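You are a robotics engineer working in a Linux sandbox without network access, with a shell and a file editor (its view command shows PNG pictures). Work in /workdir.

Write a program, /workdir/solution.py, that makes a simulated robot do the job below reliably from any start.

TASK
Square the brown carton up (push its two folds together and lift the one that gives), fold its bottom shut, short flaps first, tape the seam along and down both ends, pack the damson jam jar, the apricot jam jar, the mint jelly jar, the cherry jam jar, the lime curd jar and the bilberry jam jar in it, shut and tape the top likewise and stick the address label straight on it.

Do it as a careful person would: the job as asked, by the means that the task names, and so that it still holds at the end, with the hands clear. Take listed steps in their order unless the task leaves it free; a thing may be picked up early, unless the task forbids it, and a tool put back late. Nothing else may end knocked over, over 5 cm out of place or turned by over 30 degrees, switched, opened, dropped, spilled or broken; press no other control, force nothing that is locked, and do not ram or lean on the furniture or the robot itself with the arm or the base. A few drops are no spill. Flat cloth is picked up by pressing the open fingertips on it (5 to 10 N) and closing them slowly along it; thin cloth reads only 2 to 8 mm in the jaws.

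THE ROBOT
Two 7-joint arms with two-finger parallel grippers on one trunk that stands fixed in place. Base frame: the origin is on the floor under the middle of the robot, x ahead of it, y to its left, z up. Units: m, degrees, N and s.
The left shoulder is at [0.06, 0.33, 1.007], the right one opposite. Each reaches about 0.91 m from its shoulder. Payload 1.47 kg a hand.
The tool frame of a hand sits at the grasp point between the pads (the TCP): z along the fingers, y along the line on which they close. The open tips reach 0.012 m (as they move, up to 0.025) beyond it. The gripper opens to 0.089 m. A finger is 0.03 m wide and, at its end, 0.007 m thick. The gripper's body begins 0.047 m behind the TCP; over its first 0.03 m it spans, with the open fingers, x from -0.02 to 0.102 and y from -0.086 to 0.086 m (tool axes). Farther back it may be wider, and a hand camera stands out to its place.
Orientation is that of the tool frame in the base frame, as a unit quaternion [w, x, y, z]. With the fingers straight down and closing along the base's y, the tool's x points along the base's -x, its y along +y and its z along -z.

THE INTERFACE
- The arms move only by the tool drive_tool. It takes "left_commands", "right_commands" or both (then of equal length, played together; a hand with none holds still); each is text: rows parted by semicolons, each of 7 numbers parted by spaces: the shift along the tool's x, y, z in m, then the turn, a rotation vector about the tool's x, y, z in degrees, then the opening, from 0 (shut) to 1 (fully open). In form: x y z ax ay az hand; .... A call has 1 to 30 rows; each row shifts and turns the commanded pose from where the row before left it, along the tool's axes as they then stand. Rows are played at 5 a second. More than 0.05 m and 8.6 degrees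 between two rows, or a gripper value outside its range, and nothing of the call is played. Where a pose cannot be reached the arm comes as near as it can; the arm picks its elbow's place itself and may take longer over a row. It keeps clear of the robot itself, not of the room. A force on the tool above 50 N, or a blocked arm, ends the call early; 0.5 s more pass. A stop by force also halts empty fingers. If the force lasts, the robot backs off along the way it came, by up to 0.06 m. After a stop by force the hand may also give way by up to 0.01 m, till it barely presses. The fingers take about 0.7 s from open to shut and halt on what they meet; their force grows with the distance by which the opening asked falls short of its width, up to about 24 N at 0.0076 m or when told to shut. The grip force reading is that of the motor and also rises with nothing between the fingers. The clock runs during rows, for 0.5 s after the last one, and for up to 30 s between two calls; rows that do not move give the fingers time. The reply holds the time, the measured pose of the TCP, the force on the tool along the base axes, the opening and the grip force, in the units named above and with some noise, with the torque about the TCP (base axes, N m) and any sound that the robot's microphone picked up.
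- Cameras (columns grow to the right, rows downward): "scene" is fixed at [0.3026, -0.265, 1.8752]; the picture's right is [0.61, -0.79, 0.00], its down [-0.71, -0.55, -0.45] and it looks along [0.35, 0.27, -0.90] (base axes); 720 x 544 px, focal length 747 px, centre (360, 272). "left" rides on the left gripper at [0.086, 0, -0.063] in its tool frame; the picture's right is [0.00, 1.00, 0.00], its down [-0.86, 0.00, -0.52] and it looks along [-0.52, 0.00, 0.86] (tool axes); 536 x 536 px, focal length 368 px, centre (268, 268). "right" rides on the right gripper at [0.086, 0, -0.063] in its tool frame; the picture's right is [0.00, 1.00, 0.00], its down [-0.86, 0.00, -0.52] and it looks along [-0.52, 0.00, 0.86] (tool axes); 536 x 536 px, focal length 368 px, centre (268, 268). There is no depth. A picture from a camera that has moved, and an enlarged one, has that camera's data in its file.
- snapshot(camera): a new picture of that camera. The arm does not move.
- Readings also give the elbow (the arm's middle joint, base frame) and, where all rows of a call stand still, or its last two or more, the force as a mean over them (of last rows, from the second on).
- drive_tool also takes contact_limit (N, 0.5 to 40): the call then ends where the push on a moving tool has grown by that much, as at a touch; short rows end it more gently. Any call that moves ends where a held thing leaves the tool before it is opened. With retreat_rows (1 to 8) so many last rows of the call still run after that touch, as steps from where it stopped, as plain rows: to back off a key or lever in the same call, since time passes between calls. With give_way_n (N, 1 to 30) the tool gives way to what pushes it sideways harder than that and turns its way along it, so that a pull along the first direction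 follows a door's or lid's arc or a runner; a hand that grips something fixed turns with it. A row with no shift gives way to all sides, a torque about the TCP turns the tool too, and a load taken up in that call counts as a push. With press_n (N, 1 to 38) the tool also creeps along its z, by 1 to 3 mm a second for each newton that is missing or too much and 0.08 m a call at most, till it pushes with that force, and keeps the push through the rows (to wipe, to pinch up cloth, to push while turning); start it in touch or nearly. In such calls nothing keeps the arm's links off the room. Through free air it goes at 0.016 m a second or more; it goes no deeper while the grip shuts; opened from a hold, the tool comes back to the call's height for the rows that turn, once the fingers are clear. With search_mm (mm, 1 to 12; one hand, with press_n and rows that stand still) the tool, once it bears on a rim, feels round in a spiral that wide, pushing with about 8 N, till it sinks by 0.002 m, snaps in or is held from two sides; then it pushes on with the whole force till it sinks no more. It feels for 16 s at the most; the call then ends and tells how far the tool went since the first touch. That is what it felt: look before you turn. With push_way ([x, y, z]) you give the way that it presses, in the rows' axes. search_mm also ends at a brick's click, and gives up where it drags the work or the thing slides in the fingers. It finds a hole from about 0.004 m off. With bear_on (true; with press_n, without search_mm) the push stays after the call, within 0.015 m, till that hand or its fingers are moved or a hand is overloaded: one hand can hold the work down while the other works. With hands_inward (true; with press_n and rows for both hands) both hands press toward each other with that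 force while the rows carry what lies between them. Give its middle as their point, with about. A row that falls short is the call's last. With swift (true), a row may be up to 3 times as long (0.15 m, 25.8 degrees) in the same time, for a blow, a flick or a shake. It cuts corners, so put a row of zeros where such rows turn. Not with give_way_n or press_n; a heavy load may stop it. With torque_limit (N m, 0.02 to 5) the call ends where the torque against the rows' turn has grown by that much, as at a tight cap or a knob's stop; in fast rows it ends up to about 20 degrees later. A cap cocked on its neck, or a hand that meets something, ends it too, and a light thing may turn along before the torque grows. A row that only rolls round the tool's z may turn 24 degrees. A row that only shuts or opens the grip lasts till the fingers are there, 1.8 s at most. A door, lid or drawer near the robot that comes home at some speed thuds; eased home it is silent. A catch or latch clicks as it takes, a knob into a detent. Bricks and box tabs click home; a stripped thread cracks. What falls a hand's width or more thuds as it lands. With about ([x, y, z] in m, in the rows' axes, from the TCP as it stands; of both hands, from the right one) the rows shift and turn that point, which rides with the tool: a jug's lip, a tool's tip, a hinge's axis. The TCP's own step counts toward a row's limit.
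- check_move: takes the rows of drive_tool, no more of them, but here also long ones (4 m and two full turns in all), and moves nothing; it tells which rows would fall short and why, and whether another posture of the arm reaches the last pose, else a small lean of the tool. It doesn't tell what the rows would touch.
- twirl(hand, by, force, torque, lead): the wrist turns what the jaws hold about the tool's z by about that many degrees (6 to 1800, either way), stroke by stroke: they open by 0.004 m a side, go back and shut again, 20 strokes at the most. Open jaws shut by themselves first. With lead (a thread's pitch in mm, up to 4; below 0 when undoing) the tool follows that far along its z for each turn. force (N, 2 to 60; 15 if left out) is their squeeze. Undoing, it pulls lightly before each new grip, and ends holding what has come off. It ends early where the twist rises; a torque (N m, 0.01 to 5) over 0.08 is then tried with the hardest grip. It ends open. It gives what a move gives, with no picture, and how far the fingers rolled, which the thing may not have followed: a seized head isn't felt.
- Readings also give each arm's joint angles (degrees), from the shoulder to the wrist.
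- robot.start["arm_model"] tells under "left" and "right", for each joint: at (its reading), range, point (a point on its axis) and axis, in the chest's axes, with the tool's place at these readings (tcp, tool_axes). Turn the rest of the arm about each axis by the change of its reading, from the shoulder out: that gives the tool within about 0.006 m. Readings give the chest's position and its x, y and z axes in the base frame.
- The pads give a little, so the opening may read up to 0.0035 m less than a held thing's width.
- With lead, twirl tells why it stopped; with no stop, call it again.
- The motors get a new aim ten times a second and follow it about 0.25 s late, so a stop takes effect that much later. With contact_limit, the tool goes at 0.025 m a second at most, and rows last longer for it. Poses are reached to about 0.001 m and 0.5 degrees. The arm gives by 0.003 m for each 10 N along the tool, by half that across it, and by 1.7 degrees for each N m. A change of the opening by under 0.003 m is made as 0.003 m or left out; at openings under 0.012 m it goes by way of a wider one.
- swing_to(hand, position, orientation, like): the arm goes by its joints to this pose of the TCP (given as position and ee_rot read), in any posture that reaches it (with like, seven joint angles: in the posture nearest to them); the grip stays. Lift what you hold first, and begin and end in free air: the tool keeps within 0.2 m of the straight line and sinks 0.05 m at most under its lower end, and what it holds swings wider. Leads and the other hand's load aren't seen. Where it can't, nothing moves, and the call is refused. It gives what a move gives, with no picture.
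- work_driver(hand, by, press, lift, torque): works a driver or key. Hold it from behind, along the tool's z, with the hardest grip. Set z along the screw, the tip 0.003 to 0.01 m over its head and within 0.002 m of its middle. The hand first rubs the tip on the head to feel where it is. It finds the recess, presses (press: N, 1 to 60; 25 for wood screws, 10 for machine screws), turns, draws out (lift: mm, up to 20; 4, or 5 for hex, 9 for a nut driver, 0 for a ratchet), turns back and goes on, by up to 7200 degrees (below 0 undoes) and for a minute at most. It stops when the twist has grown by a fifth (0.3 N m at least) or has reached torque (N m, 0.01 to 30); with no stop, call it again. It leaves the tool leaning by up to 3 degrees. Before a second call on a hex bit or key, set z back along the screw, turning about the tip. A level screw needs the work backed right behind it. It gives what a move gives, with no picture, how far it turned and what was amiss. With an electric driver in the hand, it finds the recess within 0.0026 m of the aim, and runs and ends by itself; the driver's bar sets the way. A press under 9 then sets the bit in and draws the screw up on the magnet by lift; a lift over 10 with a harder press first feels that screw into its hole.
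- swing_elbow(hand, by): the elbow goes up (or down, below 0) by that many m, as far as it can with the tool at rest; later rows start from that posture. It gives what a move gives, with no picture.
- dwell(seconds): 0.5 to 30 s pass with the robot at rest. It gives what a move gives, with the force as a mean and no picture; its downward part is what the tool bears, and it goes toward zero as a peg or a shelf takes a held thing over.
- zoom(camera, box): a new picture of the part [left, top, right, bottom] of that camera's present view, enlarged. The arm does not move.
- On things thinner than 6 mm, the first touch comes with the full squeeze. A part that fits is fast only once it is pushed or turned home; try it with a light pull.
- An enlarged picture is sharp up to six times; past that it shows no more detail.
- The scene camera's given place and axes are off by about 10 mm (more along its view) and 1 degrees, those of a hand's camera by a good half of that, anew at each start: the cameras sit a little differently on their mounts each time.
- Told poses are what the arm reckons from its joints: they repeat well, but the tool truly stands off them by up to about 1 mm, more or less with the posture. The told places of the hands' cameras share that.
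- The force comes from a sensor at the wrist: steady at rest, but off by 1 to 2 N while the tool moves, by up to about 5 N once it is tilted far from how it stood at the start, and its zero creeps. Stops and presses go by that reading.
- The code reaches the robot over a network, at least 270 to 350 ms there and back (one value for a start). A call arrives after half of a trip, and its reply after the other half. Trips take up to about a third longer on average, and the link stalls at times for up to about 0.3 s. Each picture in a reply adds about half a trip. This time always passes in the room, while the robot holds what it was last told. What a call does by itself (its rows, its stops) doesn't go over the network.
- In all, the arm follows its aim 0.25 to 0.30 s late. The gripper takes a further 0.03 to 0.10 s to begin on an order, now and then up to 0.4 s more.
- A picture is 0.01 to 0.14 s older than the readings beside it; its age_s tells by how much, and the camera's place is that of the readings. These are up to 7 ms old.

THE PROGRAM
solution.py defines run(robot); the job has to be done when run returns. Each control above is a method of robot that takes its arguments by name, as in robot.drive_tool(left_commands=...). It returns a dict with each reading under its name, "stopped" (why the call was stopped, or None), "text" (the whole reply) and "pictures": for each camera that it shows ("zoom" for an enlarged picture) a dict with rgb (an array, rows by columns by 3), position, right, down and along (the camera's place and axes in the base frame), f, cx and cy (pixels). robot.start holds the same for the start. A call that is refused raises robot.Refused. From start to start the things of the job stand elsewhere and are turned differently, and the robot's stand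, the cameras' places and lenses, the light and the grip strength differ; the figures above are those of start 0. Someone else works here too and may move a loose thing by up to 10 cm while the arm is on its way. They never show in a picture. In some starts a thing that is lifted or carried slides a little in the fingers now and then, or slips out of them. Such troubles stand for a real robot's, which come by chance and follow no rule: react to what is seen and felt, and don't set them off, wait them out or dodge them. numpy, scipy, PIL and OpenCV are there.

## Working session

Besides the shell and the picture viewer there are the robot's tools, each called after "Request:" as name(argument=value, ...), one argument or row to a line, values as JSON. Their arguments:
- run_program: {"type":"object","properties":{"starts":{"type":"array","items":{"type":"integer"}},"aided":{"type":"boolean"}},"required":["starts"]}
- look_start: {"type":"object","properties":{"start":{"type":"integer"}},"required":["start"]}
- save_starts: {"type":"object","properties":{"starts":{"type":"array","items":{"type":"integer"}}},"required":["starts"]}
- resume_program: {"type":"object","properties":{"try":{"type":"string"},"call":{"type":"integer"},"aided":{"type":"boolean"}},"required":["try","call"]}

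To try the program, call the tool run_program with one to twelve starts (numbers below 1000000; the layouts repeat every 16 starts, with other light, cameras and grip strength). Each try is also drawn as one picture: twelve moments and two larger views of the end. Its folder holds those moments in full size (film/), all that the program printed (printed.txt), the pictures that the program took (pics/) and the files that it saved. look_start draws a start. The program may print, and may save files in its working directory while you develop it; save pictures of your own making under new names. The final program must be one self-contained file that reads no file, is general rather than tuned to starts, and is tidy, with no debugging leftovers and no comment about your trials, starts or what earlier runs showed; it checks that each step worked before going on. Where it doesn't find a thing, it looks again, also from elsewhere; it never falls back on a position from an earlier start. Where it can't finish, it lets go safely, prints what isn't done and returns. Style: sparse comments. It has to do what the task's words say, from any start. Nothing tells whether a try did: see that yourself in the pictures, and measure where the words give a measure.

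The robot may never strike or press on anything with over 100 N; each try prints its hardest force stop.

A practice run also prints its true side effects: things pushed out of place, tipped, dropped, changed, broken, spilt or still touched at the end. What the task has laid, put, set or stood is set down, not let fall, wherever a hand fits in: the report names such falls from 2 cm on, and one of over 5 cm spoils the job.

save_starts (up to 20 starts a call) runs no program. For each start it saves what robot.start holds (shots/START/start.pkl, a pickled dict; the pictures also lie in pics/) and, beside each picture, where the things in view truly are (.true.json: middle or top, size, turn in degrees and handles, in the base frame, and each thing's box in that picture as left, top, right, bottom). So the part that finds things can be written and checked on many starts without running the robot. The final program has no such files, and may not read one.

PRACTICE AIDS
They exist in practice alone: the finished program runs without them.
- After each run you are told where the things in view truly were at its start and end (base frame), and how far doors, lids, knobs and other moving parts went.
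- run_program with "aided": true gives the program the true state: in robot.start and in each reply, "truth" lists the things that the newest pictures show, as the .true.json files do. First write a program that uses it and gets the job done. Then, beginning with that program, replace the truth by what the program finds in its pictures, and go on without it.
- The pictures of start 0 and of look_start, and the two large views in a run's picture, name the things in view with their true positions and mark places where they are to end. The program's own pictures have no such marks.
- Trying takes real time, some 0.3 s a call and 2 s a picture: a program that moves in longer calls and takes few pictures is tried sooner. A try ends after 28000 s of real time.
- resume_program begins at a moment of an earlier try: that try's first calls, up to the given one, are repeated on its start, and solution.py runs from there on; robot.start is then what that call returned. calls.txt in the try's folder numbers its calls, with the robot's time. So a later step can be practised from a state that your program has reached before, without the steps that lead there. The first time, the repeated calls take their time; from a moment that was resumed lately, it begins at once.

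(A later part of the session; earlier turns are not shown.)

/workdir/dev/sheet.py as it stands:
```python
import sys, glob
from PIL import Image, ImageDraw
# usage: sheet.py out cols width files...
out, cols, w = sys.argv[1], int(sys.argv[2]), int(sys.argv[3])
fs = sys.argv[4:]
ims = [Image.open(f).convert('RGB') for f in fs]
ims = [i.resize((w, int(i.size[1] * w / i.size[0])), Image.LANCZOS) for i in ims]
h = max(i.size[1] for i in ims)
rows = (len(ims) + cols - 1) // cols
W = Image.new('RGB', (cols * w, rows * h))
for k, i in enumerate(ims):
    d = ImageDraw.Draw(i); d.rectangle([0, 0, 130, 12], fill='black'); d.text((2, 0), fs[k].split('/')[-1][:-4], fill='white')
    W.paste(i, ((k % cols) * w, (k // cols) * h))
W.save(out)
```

Request:
run_program(
  starts=[140,142,144,145],
)

```text
start 140: the program ran to its end; ended at 565 s after 265 calls; force stops 0; side effects: none; picture: runs/078_start140/film.png
truly, at the start (base frame, m): damson jam jar middle [0.608, 0.275, 0.772], turned -130.0 degrees; brown carton inside top [0.621, 0.073, 0.828], turned -89.0 degrees; apricot jam jar middle [0.443, 0.223, 0.772], turned 60.0 degrees; mint jelly jar middle [0.73, 0.318, 0.772], turned -174.0 degrees; cherry jam jar middle [0.529, -0.245, 0.772], turned 107.0 degrees; lime curd jar middle [0.609, -0.259, 0.772], turned -66.0 degrees; bilberry jam jar middle [0.759, -0.239, 0.772], turned 138.0 degrees; address label middle [0.56, 0.422, 0.816], turned -74.0 degrees; brown carton back bottom flap middle [0.573, -0.098, 0.752], turned to 0.0 degrees (shut 90.0, open 0.0); brown carton left bottom flap middle [0.575, 0.107, 0.749], turned to 0.0 degrees (shut 90.0, open 0.0); brown carton front bottom flap middle [0.571, 0.072, 0.742], turned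 to 0.0 degrees (shut 90.0, open 0.0); brown carton back wall middle [0.667, -0.097, 0.752], turned to 178.0 degrees (shut 90.0, open 0.0); brown carton left wall middle [0.665, 0.108, 0.749], turned to 2.0 degrees (shut 90.0, open 0.0); label feeder middle [0.585, 0.429, 0.777], turned -74.0 degrees; brown carton back top flap middle [0.761, -0.095, 0.752], turned to 0.0 degrees (shut 90.0, open 0.0)
truly, at the end (base frame, m): damson jam jar middle [0.669, 0.335, 0.772], turned -128.0 degrees; brown carton inside top [0.621, 0.073, 0.828], turned -89.0 degrees; apricot jam jar middle [0.471, 0.28, 0.772], turned 69.0 degrees; mint jelly jar middle [0.73, 0.318, 0.772], turned -174.0 degrees; cherry jam jar middle [0.471, -0.518, 0.772], turned 89.0 degrees; lime curd jar middle [0.566, -0.55, 0.772], turned -33.0 degrees; bilberry jam jar middle [0.663, -0.51, 0.772], turned 113.0 degrees; address label middle [0.56, 0.422, 0.816], turned -74.0 degrees; red tape gun middle [0.595, -0.35, 0.786], turned 5.0 degrees; brown carton right bottom flap middle [0.578, -0.133, 0.745], turned to -0.0 degrees (shut 90.0, open 0.0); brown carton right wall middle [0.668, -0.132, 0.745], turned to 2.0 degrees (shut 90.0, open 0.0); brown carton back bottom flap middle [0.573, -0.098, 0.752], turned to 0.0 degrees (shut 90.0, open 0.0); brown carton back wall middle [0.667, -0.097, 0.752], turned to 178.0 degrees (shut 90.0, open 0.0); label feeder middle [0.585, 0.429, 0.777], turned -74.0 degrees; brown carton right top flap middle [0.758, -0.131, 0.745], turned to -0.0 degrees (shut 90.0, open 0.0); brown carton back top flap middle [0.761, -0.095, 0.752], turned to 0.0 degrees (shut 90.0, open 0.0)
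truly, parts that move: brown carton back bottom flap turns from 90 (shut) to 0 (open) degrees: 0 at the start, 0 to 0 on the way, 0 at the end; brown carton left bottom flap turns from 90 (shut) to 0 (open) degrees: 0 at the start, 0 to 0 on the way, 0 at the end; brown carton front bottom flap turns from 90 (shut) to 0 (open) degrees: 0 at the start, 0 to 0 on the way, 0 at the end; brown carton back wall turns from 90 (shut) to 0 (open) degrees: 178 at the start, 178 to 178 on the way, 178 at the end; brown carton left wall turns from 90 (shut) to 0 (open) degrees: 2 at the start, 2 to 2 on the way, 2 at the end; brown carton back top flap turns from 90 (shut) to 0 (open) degrees: 0 at the start, 0 to 0 on the way, 0 at the end; brown carton left top flap turns from 90 (shut) to 0 (open) degrees: 0 at the start, 0 to 0 on the way, 0 at the end; brown carton front top flap turns from 90 (shut) to 0 (open) degrees: 0 at the start, 0 to 0 on the way, 0 at the end
At 61 s: the left hand missed its grip.
home [ 0.77 -0.43 -0.25]; | drop 0.1 plate [ 0.75 -0.36 17.11] [plate [ 0.76 -0.36 16.84]][plate [ 0.66 -0.36 59.91]][hub [   0.5    -0.52 -120.75]]ok | drop 0.0 edge [ 0.74 -0.37  6.32] [edge [ 0.75 -0.37  5.4 ]][edge [ 0.75 -0.37  5.11]][edge [ 0.75 -0.37  5.22]]{525 there is no way to grip the tape gun}[edge [ 0.75 -0.37  6.19]]{564 there is no way to grip the tape gun}FAIL

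start 142: the program ran to its end; ended at 304 s after 148 calls; force stops 0; side effects: none; picture: runs/078_start142/film.png
truly, at the start (base frame, m): brown carton middle [0.655, 0.035, 0.742], turned -90.0 degrees; damson jam jar middle [0.528, 0.241, 0.772], turned 87.0 degrees; brown carton inside top [0.61, 0.035, 0.828], turned -90.0 degrees; apricot jam jar middle [0.599, 0.222, 0.772], turned -2.0 degrees; mint jelly jar middle [0.785, 0.188, 0.772], turned 79.0 degrees; cherry jam jar middle [0.505, -0.293, 0.772], turned -119.0 degrees; lime curd jar middle [0.726, -0.298, 0.772], turned 7.0 degrees; bilberry jam jar middle [0.837, -0.241, 0.772], turned -175.0 degrees; address label middle [0.68, 0.335, 0.816], turned -90.0 degrees; brown carton back bottom flap middle [0.561, -0.135, 0.752], turned to 0.0 degrees (shut 90.0, open 0.0); brown carton left bottom flap middle [0.565, 0.07, 0.749], turned to 0.0 degrees (shut 90.0, open 0.0); brown carton front bottom flap middle [0.561, 0.035, 0.742], turned to 0.0 degrees (shut 90.0, open 0.0); brown carton back wall middle [0.655, -0.135, 0.752], turned to 178.0 degrees (shut 90.0, open 0.0); brown carton left wall middle [0.655, 0.07, 0.749], turned to 2.0 degrees (shut 90.0, open 0.0); label feeder middle [0.706, 0.335, 0.777], turned -90.0 degrees; brown carton back top flap middle [0.749, -0.135, 0.752], turned to 0.0 degrees (shut 90.0, open 0.0)
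truly, at the end (base frame, m): brown carton middle [0.655, 0.035, 0.742], turned -90.0 degrees; damson jam jar middle [0.521, 0.291, 0.772], turned 93.0 degrees; brown carton inside top [0.61, 0.035, 0.829], turned -90.0 degrees; apricot jam jar middle [0.544, 0.387, 0.772], turned 2.0 degrees; mint jelly jar middle [0.707, 0.472, 0.772], turned 22.0 degrees; cherry jam jar middle [0.505, -0.293, 0.772], turned -119.0 degrees; lime curd jar middle [0.671, -0.546, 0.772], turned -15.0 degrees; address label middle [0.68, 0.335, 0.816], turned -90.0 degrees; red tape gun middle [0.712, -0.072, 0.78], turned -59.0 degrees; brown carton back wall middle [0.655, -0.135, 0.751], turned to 178.0 degrees (shut 90.0, open 0.0); brown carton back top flap middle [0.749, -0.135, 0.751], turned to 0.4 degrees (shut 90.0, open 0.0); brown carton left wall middle [0.655, 0.07, 0.749], turned to 2.0 degrees (shut 90.0, open 0.0); brown carton front top flap middle [0.749, 0.035, 0.742], turned to 0.0 degrees (shut 90.0, open 0.0); brown carton left top flap middle [0.745, 0.07, 0.749], turned to 0.0 degrees (shut 90.0, open 0.0); brown carton back bottom flap middle [0.561, -0.135, 0.752], turned to -0.7 degrees (shut 90.0, open 0.0); brown carton front bottom flap middle [0.561, 0.035, 0.742], turned to 0.3 degrees (shut 90.0, open 0.0)
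truly, parts that move: brown carton back bottom flap turns from 90 (shut) to 0 (open) degrees: 0 at the start, -0.7 to 0 on the way, -0.7 at the end; brown carton left bottom flap turns from 90 (shut) to 0 (open) degrees: 0 at the start, 0 to 0.1 on the way, 0.1 at the end; brown carton front bottom flap turns from 90 (shut) to 0 (open) degrees: 0 at the start, 0 to 0.3 on the way, 0.3 at the end; brown carton back wall turns from 90 (shut) to 0 (open) degrees: 178 at the start, 178 to 178 on the way, 178 at the end; brown carton left wall turns from 90 (shut) to 0 (open) degrees: 2 at the start, 2 to 2 on the way, 2 at the end; brown carton back top flap turns from 90 (shut) to 0 (open) degrees: 0 at the start, 0 to 0.4 on the way, 0.4 at the end; brown carton right bottom flap turns from 90 (shut) to 0 (open) degrees: -0 at the start, -0 to 0.8 on the way, 0.8 at the end; brown carton right wall turns from 90 (shut) to 0 (open) degrees: 2 at the start, 2 to 2 on the way, 2 at the end
home [ 0.82 -0.48  0.25]; | drop 0.5 plate [  0.78  -0.19 -56.56] [plate [  0.78  -0.2  -58.07]]{260 there is no way to grip the tape gun}[plate [  0.78  -0.2  -58.07]]{303 there is no way to grip the tape gun}FAIL

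start 144: the program ran to its end; ended at 438 s after 208 calls; force stops 0; side effects: none; picture: runs/078_start144/film.png
truly, at the start (base frame, m): brown carton middle [0.658, 0.088, 0.742], turned -103.0 degrees; damson jam jar middle [0.541, 0.4, 0.772], turned -57.0 degrees; brown carton inside top [0.614, 0.098, 0.828], turned -103.0 degrees; apricot jam jar middle [0.628, 0.28, 0.772], turned 77.0 degrees; mint jelly jar middle [0.796, 0.273, 0.772], turned -26.0 degrees; cherry jam jar middle [0.567, -0.23, 0.772], turned -108.0 degrees; lime curd jar middle [0.673, -0.253, 0.772], turned -77.0 degrees; bilberry jam jar middle [0.878, -0.228, 0.772], turned 134.0 degrees; address label middle [0.658, 0.421, 0.816], turned -83.0 degrees; brown carton left bottom flap middle [0.578, 0.142, 0.749], turned to 0.0 degrees (shut 90.0, open 0.0); brown carton front bottom flap middle [0.566, 0.108, 0.742], turned to 0.0 degrees (shut 90.0, open 0.0); brown carton left wall middle [0.666, 0.122, 0.749], turned to 2.0 degrees (shut 90.0, open 0.0); brown carton back bottom flap middle [0.529, -0.057, 0.752], turned to 0.0 degrees (shut 90.0, open 0.0); label feeder middle [0.684, 0.424, 0.777], turned -83.0 degrees; brown carton back wall middle [0.621, -0.078, 0.752], turned to 178.0 degrees (shut 90.0, open 0.0); brown carton left top flap middle [0.753, 0.102, 0.749], turned to 0.0 degrees (shut 90.0, open 0.0)
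truly, at the end (base frame, m): damson jam jar middle [0.541, 0.4, 0.772], turned -57.0 degrees; brown carton inside top [0.625, 0.127, 0.829], turned -104.0 degrees; apricot jam jar middle [0.58, 0.287, 0.772], turned 133.0 degrees; mint jelly jar middle [0.72, 0.306, 0.772], turned 37.0 degrees; lime curd jar middle [0.65, -0.498, 0.772], turned -110.0 degrees; address label middle [0.658, 0.421, 0.816], turned -83.0 degrees; red tape gun middle [0.567, -0.179, 0.769], turned -60.0 degrees; brown carton right bottom flap middle [0.532, -0.061, 0.744], turned to 0.2 degrees (shut 90.0, open 0.0); brown carton back wall middle [0.628, -0.048, 0.751], turned to 178.0 degrees (shut 90.0, open 0.0); brown carton back bottom flap middle [0.537, -0.026, 0.751], turned to 0.2 degrees (shut 90.0, open 0.0); brown carton right top flap middle [0.707, -0.104, 0.744], turned to -0.1 degrees (shut 90.0, open 0.0); brown carton back top flap middle [0.719, -0.071, 0.751], turned to 0.3 degrees (shut 90.0, open 0.0); brown carton front bottom flap middle [0.577, 0.139, 0.743], turned to 0.1 degrees (shut 90.0, open 0.0); brown carton front top flap middle [0.759, 0.095, 0.743], turned to -0.1 degrees (shut 90.0, open 0.0); brown carton left wall middle [0.677, 0.151, 0.75], turned to 2.0 degrees (shut 90.0, open 0.0); brown carton left bottom flap middle [0.589, 0.172, 0.75], turned to -0.0 degrees (shut 90.0, open 0.0)
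truly, parts that move: brown carton left bottom flap turns from 90 (shut) to 0 (open) degrees: 0 at the start, 0 to 0 on the way, -0 at the end; brown carton front bottom flap turns from 90 (shut) to 0 (open) degrees: 0 at the start, 0 to 0.1 on the way, 0.1 at the end; brown carton left wall turns from 90 (shut) to 0 (open) degrees: 2 at the start, 2 to 2 on the way, 2 at the end; brown carton back bottom flap turns from 90 (shut) to 0 (open) degrees: 0 at the start, 0 to 0.2 on the way, 0.2 at the end; brown carton back wall turns from 90 (shut) to 0 (open) degrees: 178 at the start, 178 to 178 on the way, 178 at the end; brown carton left top flap turns from 90 (shut) to 0 (open) degrees: 0 at the start, 0 to 0.4 on the way, 0.4 at the end; brown carton back top flap turns from 90 (shut) to 0 (open) degrees: 0 at the start, 0 to 0.3 on the way, 0.3 at the end; brown carton front top flap turns from 90 (shut) to 0 (open) degrees: 0 at the start, -0.1 to 0 on the way, -0.1 at the end
home [ 0.82 -0.43  0.25]; | drop 0.3 edge [  0.73  -0.4  -20.6 ] [edge [  0.74  -0.39 -16.65]]ok | drop 0.5 plate [  0.62  -0.31 -60.33] [plate [  0.63  -0.31 -59.45]]{394 there is no way to grip the tape gun}[plate [  0.63  -0.31 -59.07]]{437 there is no way to grip the tape gun}FAIL

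start 145: the program ran to its end; ended at 476 s after 225 calls; force stops 0; side effects: none; picture: runs/078_start145/film.png
truly, at the start (base frame, m): brown carton middle [0.505, 0.085, 0.742], turned -90.0 degrees; damson jam jar middle [0.394, 0.266, 0.772], turned 67.0 degrees; brown carton inside top [0.46, 0.085, 0.828], turned -90.0 degrees; apricot jam jar middle [0.384, 0.352, 0.772], turned -103.0 degrees; mint jelly jar middle [0.735, 0.234, 0.772], turned -107.0 degrees; cherry jam jar middle [0.406, -0.235, 0.772], turned -34.0 degrees; lime curd jar middle [0.529, -0.245, 0.772], turned -70.0 degrees; bilberry jam jar middle [0.682, -0.224, 0.772], turned -173.0 degrees; address label middle [0.532, 0.303, 0.816], turned -107.0 degrees; brown carton back bottom flap middle [0.411, -0.085, 0.752], turned to 0.0 degrees (shut 90.0, open 0.0); label feeder middle [0.557, 0.296, 0.777], turned -107.0 degrees; brown carton left bottom flap middle [0.415, 0.12, 0.749], turned to 0.0 degrees (shut 90.0, open 0.0); brown carton left wall middle [0.505, 0.12, 0.749], turned to 2.0 degrees (shut 90.0, open 0.0); brown carton front bottom flap middle [0.411, 0.085, 0.742], turned to 0.0 degrees (shut 90.0, open 0.0); brown carton back wall middle [0.505, -0.085, 0.752], turned to 178.0 degrees (shut 90.0, open 0.0); brown carton left top flap middle [0.595, 0.12, 0.749], turned to 0.0 degrees (shut 90.0, open 0.0)
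truly, at the end (base frame, m): brown carton middle [0.49, 0.031, 0.742], turned -90.0 degrees; damson jam jar middle [0.441, 0.437, 0.772], turned 123.0 degrees; brown carton inside top [0.446, 0.031, 0.828], turned -90.0 degrees; apricot jam jar middle [0.384, 0.352, 0.772], turned -103.0 degrees; mint jelly jar middle [0.717, 0.236, 0.772], turned -107.0 degrees; cherry jam jar middle [0.372, -0.297, 0.772], turned -43.0 degrees; lime curd jar middle [0.695, -0.323, 0.772], turned -95.0 degrees; bilberry jam jar middle [0.67, -0.277, 0.772], turned 155.0 degrees; address label middle [0.532, 0.303, 0.816], turned -107.0 degrees; label feeder middle [0.557, 0.296, 0.777], turned -107.0 degrees; red tape gun middle [0.638, -0.303, 0.801], turned -132.0 degrees; brown carton right bottom flap middle [0.4, -0.174, 0.745], turned to -0.0 degrees (shut 90.0, open 0.0); brown carton right wall middle [0.49, -0.174, 0.745], turned to 2.0 degrees (shut 90.0, open 0.0); brown carton back bottom flap middle [0.397, -0.139, 0.752], turned to 0.0 degrees (shut 90.0, open 0.0); brown carton back wall middle [0.49, -0.139, 0.752], turned to 178.0 degrees (shut 90.0, open 0.0); brown carton back top flap middle [0.584, -0.139, 0.752], turned to 0.0 degrees (shut 90.0, open 0.0)
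truly, parts that move: brown carton back bottom flap turns from 90 (shut) to 0 (open) degrees: 0 at the start, 0 to 0 on the way, 0 at the end; brown carton left bottom flap turns from 90 (shut) to 0 (open) degrees: 0 at the start, 0 to 0 on the way, 0 at the end; brown carton left wall turns from 90 (shut) to 0 (open) degrees: 2 at the start, 2 to 2 on the way, 2 at the end; brown carton front bottom flap turns from 90 (shut) to 0 (open) degrees: 0 at the start, 0 to 0.1 on the way, 0.1 at the end; brown carton back wall turns from 90 (shut) to 0 (open) degrees: 178 at the start, 178 to 178 on the way, 178 at the end; brown carton left top flap turns from 90 (shut) to 0 (open) degrees: 0 at the start, 0 to 0 on the way, 0 at the end; brown carton back top flap turns from 90 (shut) to 0 (open) degrees: 0 at the start, 0 to 0 on the way, 0 at the end; brown carton front top flap turns from 90 (shut) to 0 (open) degrees: 0 at the start, 0 to 0 on the way, 0 at the end
home [ 0.67 -0.43 -0.75]; | drop 0.9 edge [   0.54   -0.38 -132.86] [edge [   0.54   -0.38 -130.35]]{402 there is no way to grip the lime curd jar}{476 not all jars are to be seen}FAIL
```

```bash
sed -n 50,60p /workdir/runs/077_start141/calls.txt
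```

```text
50 108.9 s drive_tool
51 110.8 s drive_tool
52 112.9 s drive_tool
53 116.0 s drive_tool
54 120.5 s drive_tool
55 120.8 s snapshot
56 121.3 s snapshot
57 125.0 s drive_tool
58 125.3 s snapshot
59 125.8 s snapshot
60 129.6 s drive_tool
```

Request:
resume_program(
  try="077_start141",
  call=53,
)

```text
start 141: the program ran to its end; ended at 376 s after 120 calls; force stops 0; side effects: none; picture: runs/079_start141/film.png
truly, at the start (base frame, m): brown carton middle [0.57, 0.071, 0.742], turned -103.0 degrees; damson jam jar middle [0.462, 0.268, 0.772], turned -76.0 degrees; brown carton inside top [0.527, 0.081, 0.828], turned -103.0 degrees; apricot jam jar middle [0.466, 0.367, 0.772], turned 3.0 degrees; mint jelly jar middle [0.599, 0.276, 0.772], turned 33.0 degrees; cherry jam jar middle [0.434, -0.227, 0.772], turned -77.0 degrees; lime curd jar middle [0.552, -0.25, 0.772], turned -89.0 degrees; bilberry jam jar middle [0.695, -0.234, 0.772], turned -123.0 degrees; address label middle [0.654, 0.401, 0.816], turned -65.0 degrees; brown carton back wall middle [0.532, -0.094, 0.752], turned to 178.0 degrees (shut 90.0, open 0.0); brown carton back bottom flap middle [0.44, -0.073, 0.752], turned to 0.0 degrees (shut 90.0, open 0.0); brown carton back top flap middle [0.623, -0.116, 0.752], turned to 0.0 degrees (shut 90.0, open 0.0); brown carton front bottom flap middle [0.479, 0.093, 0.742], turned to 0.0 degrees (shut 90.0, open 0.0); brown carton left bottom flap middle [0.491, 0.126, 0.749], turned to 0.0 degrees (shut 90.0, open 0.0); brown carton left wall middle [0.578, 0.105, 0.749], turned to 2.0 degrees (shut 90.0, open 0.0); brown carton front top flap middle [0.662, 0.05, 0.742], turned to 0.0 degrees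 (shut 90.0, open 0.0)
truly, at the end (base frame, m): damson jam jar middle [0.515, 0.281, 0.772], turned -46.0 degrees; brown carton inside top [0.525, 0.085, 0.828], turned -102.0 degrees; apricot jam jar middle [0.466, 0.367, 0.772], turned 3.0 degrees; mint jelly jar middle [0.694, 0.268, 0.772], turned -11.0 degrees; cherry jam jar middle [0.408, -0.284, 0.772], turned -83.0 degrees; lime curd jar middle [0.444, -0.523, 0.772], turned 80.0 degrees; bilberry jam jar middle [0.681, -0.27, 0.772], turned -116.0 degrees; address label middle [0.654, 0.401, 0.816], turned -65.0 degrees; red tape gun middle [0.578, -0.385, 0.769], turned 0.0 degrees; brown carton left bottom flap middle [0.488, 0.129, 0.749], turned to 0.0 degrees (shut 90.0, open 0.0); brown carton right bottom flap middle [0.438, -0.106, 0.745], turned to 0.0 degrees (shut 90.0, open 0.0); label feeder middle [0.678, 0.412, 0.777], turned -65.0 degrees; brown carton right wall middle [0.526, -0.125, 0.745], turned to 2.0 degrees (shut 90.0, open 0.0); brown carton front bottom flap middle [0.477, 0.095, 0.742], turned to -0.0 degrees (shut 90.0, open 0.0)
truly, parts that move: brown carton back wall turns from 90 (shut) to 0 (open) degrees: 178 at the start, 178 to 178 on the way, 178 at the end; brown carton back bottom flap turns from 90 (shut) to 0 (open) degrees: 0 at the start, 0 to 0 on the way, 0 at the end; brown carton back top flap turns from 90 (shut) to 0 (open) degrees: 0 at the start, 0 to 0 on the way, 0 at the end; brown carton front bottom flap turns from 90 (shut) to 0 (open) degrees: 0 at the start, 0 to 0 on the way, -0 at the end; brown carton left bottom flap turns from 90 (shut) to 0 (open) degrees: 0 at the start, 0 to 0 on the way, 0 at the end; brown carton left wall turns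 from 90 (shut) to 0 (open) degrees: 2 at the start, 2 to 2 on the way, 2 at the end; brown carton front top flap turns from 90 (shut) to 0 (open) degrees: 0 at the start, 0 to 0 on the way, 0 at the end; brown carton left top flap turns from 90 (shut) to 0 (open) degrees: 0 at the start, 0 to 0 on the way, 0 at the end
jars stand
```

```bash
cd /workdir/runs; ls 078_start140/pics/*png | tail -42 | xargs -n1 basename | tr '\n' ' '; echo; ls 078_start145/pics/*png | tail -42 | xargs -n1 basename | tr '\n' ' '; tail -75 078_start140/log.txt | cut -c1-200 | head -60
```

```text
134_right.png 140_right.png 148_scene.png 150_left.png 151_right.png 153_left.png 154_right.png 156_left.png 158_right.png 160_left.png 161_right.png 167_right.png 182_right.png 196_right.png 210_right.png 216_right.png 219_right.png 227_right.png 232_right.png 239_scene.png 241_left.png 242_right.png 244_left.png 245_right.png 247_left.png 248_right.png 250_left.png 251_right.png 257_right.png 259_right.png 272_right.png 274_right.png 287_right.png 292_left.png 293_right.png 295_left.png 296_right.png 298_left.png 299_right.png 302_left.png 303_right.png 308_right.png 
145_right.png 151_right.png 164_left.png 165_right.png 168_left.png 169_right.png 171_left.png 172_right.png 174_left.png 175_right.png 188_left.png 189_right.png 191_left.png 192_right.png 194_left.png 195_right.png 198_left.png 199_right.png 204_right.png 210_right.png 216_scene.png 218_left.png 219_right.png 221_left.png 222_right.png 224_left.png 225_right.png 227_left.png 228_right.png 234_right.png 239_left.png 240_right.png 243_left.png 244_right.png 246_left.png 247_right.png 249_left.png 250_right.png 256_left.png 259_left.png 262_left.png 265_right.png t=420 drive ['close_on:1257'] sim 1.3 wall 1.3 r [ 0.567 -0.401  0.823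] F[-0.3  0.3 -0.2] J[  5  20 -14 118   7  43 -12] E[ 0.21 -0.33  1.27] o54 None
t=424 drive ['close_on:1258'] sim 3.2 wall 3.6 r [ 0.568 -0.401  0.769] F[0.1 0.2 0.1] J[  4  26 -12 119   9  36 -14] E[ 0.24 -0.33  1.25] o54 None
t=426 drive ['grip:259'] sim 2.2 wall 3.3 r [ 0.567 -0.4    0.769] F[0.  0.  0.4] J[  4  26 -12 119   9  36 -14] E[ 0.24 -0.33  1.25] o22 None
t=426 snaps ['take_gun:1635'] sim 0.0 wall 1.4 None
t=431 drive ['take_gun:1641'] sim 5.0 wall 7.4 r [ 0.62  -0.365  0.949] F[-0.1  0.6 -4.5] J[-22  29  -1  92  52  85  -3] E[ 0.23 -0.4   1.24] o22 None
t=433 drive ['<module>:74'] sim 1.8 wall 2.5 r [ 0.563 -0.298  0.949] F[0.1 0.  0.1] J[-28  21   4 117  73  87 -38] E[ 0.2  -0.4   1.26] o51 None
t=434 drive ['let_go:1761'] sim 1.9 wall 2.5 r [ 0.562 -0.297  0.95 ] F[-0.3  0.2 -0.6] J[-28  21   4 117  73  87 -39] E[ 0.2  -0.4   1.26] o64 None
t=437 drive ['let_go:1763'] sim 2.1 wall 2.7 r [ 0.554 -0.336  1.039] F[-0.1  0.4 -0.1] J[-32  14   2 113  70  95 -30] E[ 0.16 -0.39  1.28] o64 None
t=440 drive ['rest:310'] sim 3.5 wall 6.3 l [0.42 0.33 1.12] F[-0.6  0.1 -0.1] J[  0 -22   0 113   0  89   0] E[0.   0.33 1.3 ] o89 r [ 0.42  -0.331  1.12 ] F[ 0.2  0.4 -0.3] J[-24 -23  18 113   7  89
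t=440 snaps ['<module>:74'] sim 0.0 wall 1.7 None
t=445 drive ['look_round:1063'] sim 4.5 wall 5.1 l [0.569 0.442 1.116] F[-0.6  0.7 -0.8] J[ -14   21  -23   74   45  107 -122] E[0.2  0.38 1.26] o89 r [ 0.554 -0.141  1.097] F[0.2 0.3 0.3] J[  9  32  
t=445 snaps ['look_round:1064'] sim 0.0 wall 1.1 None
t=445 snaps ['look_round:1064'] sim 0.0 wall 1.6 None
t=449 drive ['look_round:1063'] sim 4.5 wall 5.6 l [0.433 0.25  1.167] F[-0.5  0.9 -0.5] J[-15 -50  20 138  16  52  -1] E[-0.12  0.26  1.23] o89 r [ 0.534 -0.423  1.096] F[0.3 0.1 0.3] J[-30  -5  37 1
t=449 snaps ['look_round:1064'] sim 0.0 wall 1.0 None
t=449 snaps ['look_round:1064'] sim 0.0 wall 1.5 None
t=454 drive ['look_round:1063'] sim 4.4 wall 6.9 l [0.534 0.423 1.096] F[-0.4  0.4  0.5] J[-85 -37  74 113  -8  63  86] E[0.1  0.16 1.25] o89 r [ 0.433 -0.25   1.167] F[0.  0.5 0. ] J[  6 -46   7 138 
t=454 snaps ['look_round:1064'] sim 0.0 wall 1.4 None
t=454 snaps ['look_round:1064'] sim 0.0 wall 1.6 None
t=458 drive ['look_round:1063'] sim 4.5 wall 7.3 l [0.553 0.141 1.097] F[-0.7  0.2  0.5] J[-97 -51  97  72   7  97  99] E[0.14 0.11 1.19] o89 r [ 0.57  -0.442  1.115] F[0.2 0.5 0.2] J[   9   29  -58  
t=458 snaps ['look_round:1064'] sim 0.0 wall 1.1 None
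t=458 snaps ['look_round:1064'] sim 0.0 wall 1.6 None
t=463 drive ['rest:310'] sim 4.8 wall 7.8 l [0.42  0.33  1.121] F[-0.6  0.2 -0.2] J[-36 -26  27 113  12  90 -12] E[0.01 0.26 1.29] o89 r [ 0.421 -0.33   1.12 ] F[0.  0.2 0.2] J[ 36 -26 -27 113 -11  89
t=465 swing ['swing:283'] sim 1.8 wall 2.4 l [0.42 0.33 1.12] F[-0.7  0.   0. ] J[  0 -22   0 113   0  88   0] E[0.   0.33 1.3 ] o89 None
t=466 swing ['swing:283'] sim 1.7 wall 2.5 r [ 0.42 -0.33  1.12] F[0.2 0.4 0.2] J[  0 -22   0 113   0  89   0] E[ 0.   -0.33  1.3 ] o89 None
t=469 drive ['look_down:1072'] sim 2.5 wall 2.6 r [ 0.541 -0.356  0.982] F[0.2 0.2 0.2] J[  5 -16  -9 143   9  22 -18] E[ 0.03 -0.34  1.3 ] o89 None
t=469 snaps ['look_down:1073'] sim 0.0 wall 1.0 None
t=472 drive ['insist:295'] sim 3.5 wall 3.4 r [ 0.553 -0.268  0.91 ] F[0.1 0.4 0.2] J[  4   8   3 116  -1  55  15] E[ 0.15 -0.32  1.29] o76 None
t=472 snaps ['pick_jar:1247'] sim 0.0 wall 1.0 None
t=474 drive ['close_on:1257'] sim 1.9 wall 1.7 r [ 0.554 -0.268  0.857] F[0.2 0.4 0.5] J[  4  13   3 120  -1  47  16] E[ 0.18 -0.32  1.28] o76 None
t=477 drive ['close_on:1258'] sim 3.0 wall 3.3 r [ 0.554 -0.268  0.801] F[0.2 0.1 0.4] J[  4  19   3 122  -2  39  16] E[ 0.21 -0.32  1.27] o76 None
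t=480 drive ['grip:259'] sim 2.3 wall 3.0 r [ 0.554 -0.268  0.801] F[0.1 0.  0.3] J[  4  19   3 122  -2  38  16] E[ 0.21 -0.32  1.27] o50 None
t=481 drive ['lift:1264'] sim 1.6 wall 2.8 r [ 0.553 -0.268  0.871] F[-0.1  0.2 -1.7] J[  4  12   3 119  -1  49  16] E[ 0.17 -0.32  1.28] o50 None
t=485 drive ['insist:295'] sim 3.5 wall 5.5 r [ 0.472 -0.518  0.891] F[ 0.1  0.5 -1.8] J[-12   2 -13 128   1  50  -1] E[ 0.12 -0.35  1.3 ] o50 None
t=486 drive ['set_down:1271'] sim 1.3 wall 2.5 r [ 0.472 -0.518  0.83 ] F[ 0.3  0.3 -1.4] J[-12   9 -12 131   3  40  -3] E[ 0.15 -0.36  1.29] o50 None
t=488 drive ['set_down:1272'] sim 2.4 wall 4.1 r [ 0.472 -0.518  0.8  ] F[ 0.1  0.4 -1.7] J[-12  13 -12 132   5  36  -4] E[ 0.17 -0.37  1.28] o50 stopped in row 8 (right hand):
t=490 drive ['release:266'] sim 1.9 wall 2.1 r [ 0.472 -0.518  0.801] F[0.1 0.4 0.2] J[-12  13 -12 132   5  36  -4] E[ 0.17 -0.37  1.28] o64 None
t=492 drive ['leave:1284'] sim 1.5 wall 1.9 r [ 0.47  -0.518  0.9  ] F[ 0.2  0.4 -0.2] J[-12   1 -13 128   0  51   0] E[ 0.11 -0.35  1.3 ] o64 None
t=494 drive ['rest:310'] sim 2.8 wall 4.1 l [0.42 0.33 1.12] F[-0.9  0.  -0.5] J[  0 -22   0 113   0  89   0] E[0.   0.33 1.3 ] o89 r [ 0.42  -0.329  1.12 ] F[ 0.2  0.6 -0.1] J[  0 -22   1 114   0  88
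t=497 drive ['look_down:1072'] sim 2.1 wall 2.7 r [ 0.548 -0.354  0.981] F[ 0.   0.5 -0.2] J[  3 -14  -6 142   8  22 -15] E[ 0.04 -0.34  1.3 ] o89 None
t=497 snaps ['look_down:1073'] sim 0.0 wall 1.0 None
t=501 drive ['insist:295'] sim 4.3 wall 3.4 r [ 0.46  -0.316  0.91 ] F[0.1 0.5 0. ] J[ -8  -9  10 137   2  52  59] E[ 0.07 -0.32  1.3 ] o76 None
t=501 snaps ['pick_jar:1247'] sim 0.0 wall 1.3 None
t=503 drive ['close_on:1257'] sim 1.9 wall 2.7 r [ 0.46  -0.318  0.855] F[ 0.2  0.3 -0.1] J[ -8  -3  10 141   1  42  60] E[ 0.1  -0.33  1.3 ] o76 None
t=506 drive ['close_on:1258'] sim 3.0 wall 3.8 r [ 0.46  -0.317  0.8  ] F[ 0.5  0.4 -0.3] J[ -8   5   9 143  -2  32  61] E[ 0.14 -0.33  1.3 ] o76 None
t=508 drive ['grip:259'] sim 2.1 wall 2.8 r [ 0.46  -0.318  0.8  ] F[0.4 0.3 0. ] J[ -8   5   9 143  -2  32  61] E[ 0.13 -0.33  1.3 ] o50 None
t=510 drive ['lift:1264'] sim 1.7 wall 2.6 r [ 0.459 -0.317  0.869] F[ 0.   0.5 -2.1] J[ -8  -5   9 140   1  45  59] E[ 0.09 -0.32  1.3 ] o50 None
t=513 drive ['insist:295'] sim 3.5 wall 7.0 r [ 0.564 -0.555  0.89 ] F[-0.1  0.2 -2.1] J[-20  20  -5 104   2  56  -1] E[ 0.2  -0.38  1.27] o50 None
t=514 drive ['set_down:1271'] sim 1.3 wall 2.6 r [ 0.565 -0.555  0.831] F[ 0.   0.1 -1.4] J[-20  25  -5 108   3  48  -2] E[ 0.22 -0.39  1.25] o50 None
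t=516 drive ['set_down:1272'] sim 1.5 wall 3.9 r [ 0.565 -0.554  0.823] F[ 0.   0.2 -1.9] J[-20  26  -5 108   3  46  -2] E[ 0.22 -0.39  1.25] o48 stopped in row 3 (right hand):
t=518 drive ['release:266'] sim 2.0 wall 5.1 r [ 0.565 -0.554  0.823] F[ 0.   0.2 -0.1] J[-20  26  -5 108   3  46  -2] E[ 0.22 -0.39  1.25] o64 None
t=519 drive ['leave:1284'] sim 1.4 wall 2.4 r [ 0.564 -0.555  0.9  ] F[0.3 0.5 0.1] J[-19  19  -5 104   2  57  -1] E[ 0.2  -0.38  1.27] o64 None
t=523 drive ['rest:310'] sim 3.4 wall 4.0 l [0.42 0.33 1.12] F[-0.7 -0.1 -0.3] J[  0 -22   0 113   0  89   0] E[-0.    0.33  1.3 ] o89 r [ 0.419 -0.33   1.119] F[-0.2  0.3  0.1] J[ -7 -22   6 113   2 
t=525 drive ['look_down:1072'] sim 2.1 wall 2.6 r [ 0.547 -0.354  0.982] F[0.  0.5 0.1] J[ -3 -14   0 142  12  22 -18] E[ 0.04 -0.33  1.3 ] o89 None
t=525 snaps ['look_down:1073'] sim 0.0 wall 1.2 None
t=527 drive ['let_go:1761'] sim 2.3 wall 3.3 r [ 0.547 -0.354  0.982] F[-0.1  0.6 -0.1] J[ -3 -14   0 142  12  22 -18] E[ 0.04 -0.33  1.3 ] o89 None
t=529 drive ['let_go:1763'] sim 2.1 wall 2.2 r [ 0.526 -0.355  1.096] F[ 0.1  0.5 -0.2] J[ -5 -25   0 132   8  42 -14] E[-0.02 -0.32  1.3 ] o89 None
t=531 drive ['rest:310'] sim 1.9 wall 1.9 l [0.42 0.33 1.12] F[-0.7 -0.2 -0.4] J[  0 -22   0 113   0  89   0] E[-0.    0.33  1.3 ] o89 r [ 0.418 -0.33   1.12 ] F[-0.2  0.2 -0.2] J[ -7 -22   5 114   2 
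t=535 drive ['look_round:1063'] sim 3.8 wall 3.8 l [0.592 0.474 1.114] F[-0.6  0.  -1.3] J[ -25   35  -17   53   51  118 -117] E[0.24 0.43 1.22] o89 r [ 0.575 -0.172  1.097] F[0.1 0.4 0.1] J[ 15  28  
t=535 snaps ['look_round:1064'] sim 0.0 wall 1.1 None
```

```bash
cd /workdir/runs; python3 ../dev/sheet.py /tmp/s.png 3 500 078_start145/drop_0.png 078_start145/pics/234_right.png 078_start145/pics/247_right.png 078_start140/pics/196_right.png 078_start140/pics/210_right.png 078_start140/pics/257_right.png; grep -n "tilt_gun" -A3 078_start140/log.txt | cut -c1-190
```

```text
154:t=336 drive ['tilt_gun:1569'] sim 6.8 wall 12.4 r [ 0.59  -0.419  0.988] F[1.9 1.8 8.6] J[ 38  67 -50  62 -30 110 111] E[ 0.31 -0.19  1.09] o22 None
155:t=340 drive ['tilt_gun:1569'] sim 4.5 wall 12.2 r [ 0.656 -0.31   0.784] F[-6.6 -1.7 22.9] J[ 24  40 -26  96  22  49 109] E[ 0.28 -0.26  1.2 ] o22 None
156-t=343 drive ['release:266'] sim 3.0 wall 5.2 r [ 0.657 -0.31   0.784] F[0.2 0.2 0.2] J[ 24  40 -26  96  22  49 109] E[ 0.27 -0.26  1.2 ] o60 None
157:t=344 drive ['tilt_gun:1571'] sim 1.4 wall 2.9 r [ 0.652 -0.308  0.867] F[-0.1  0.6 -0.5] J[ 26  32 -29  94  18  59 111] E[ 0.25 -0.27  1.23] o60 None
158-t=350 drive ['rest:310'] sim 5.3 wall 8.5 l [0.42 0.33 1.12] F[-0.4 -0.2 -0.4] J[  0 -22   0 113   0  89   0] E[0.   0.33 1.3 ] o89 r [ 0.422 -0.33   1.12 ] F[ 0.1  0.5 -0.2] J[ 32 -24 -
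159-t=351 swing ['swing:283'] sim 1.7 wall 1.8 r [ 0.42 -0.33  1.12] F[ 0.2  0.1 -0.1] J[  0 -22   0 113   0  89   0] E[ 0.   -0.33  1.3 ] o87 None
160-t=354 drive ['look_down:1072'] sim 2.8 wall 4.1 r [ 0.576 -0.441  0.983] F[0.6 0.2 0.2] J[  -1    8  -24  110   38   65 -103] E[ 0.15 -0.35  1.29] o87 None
```

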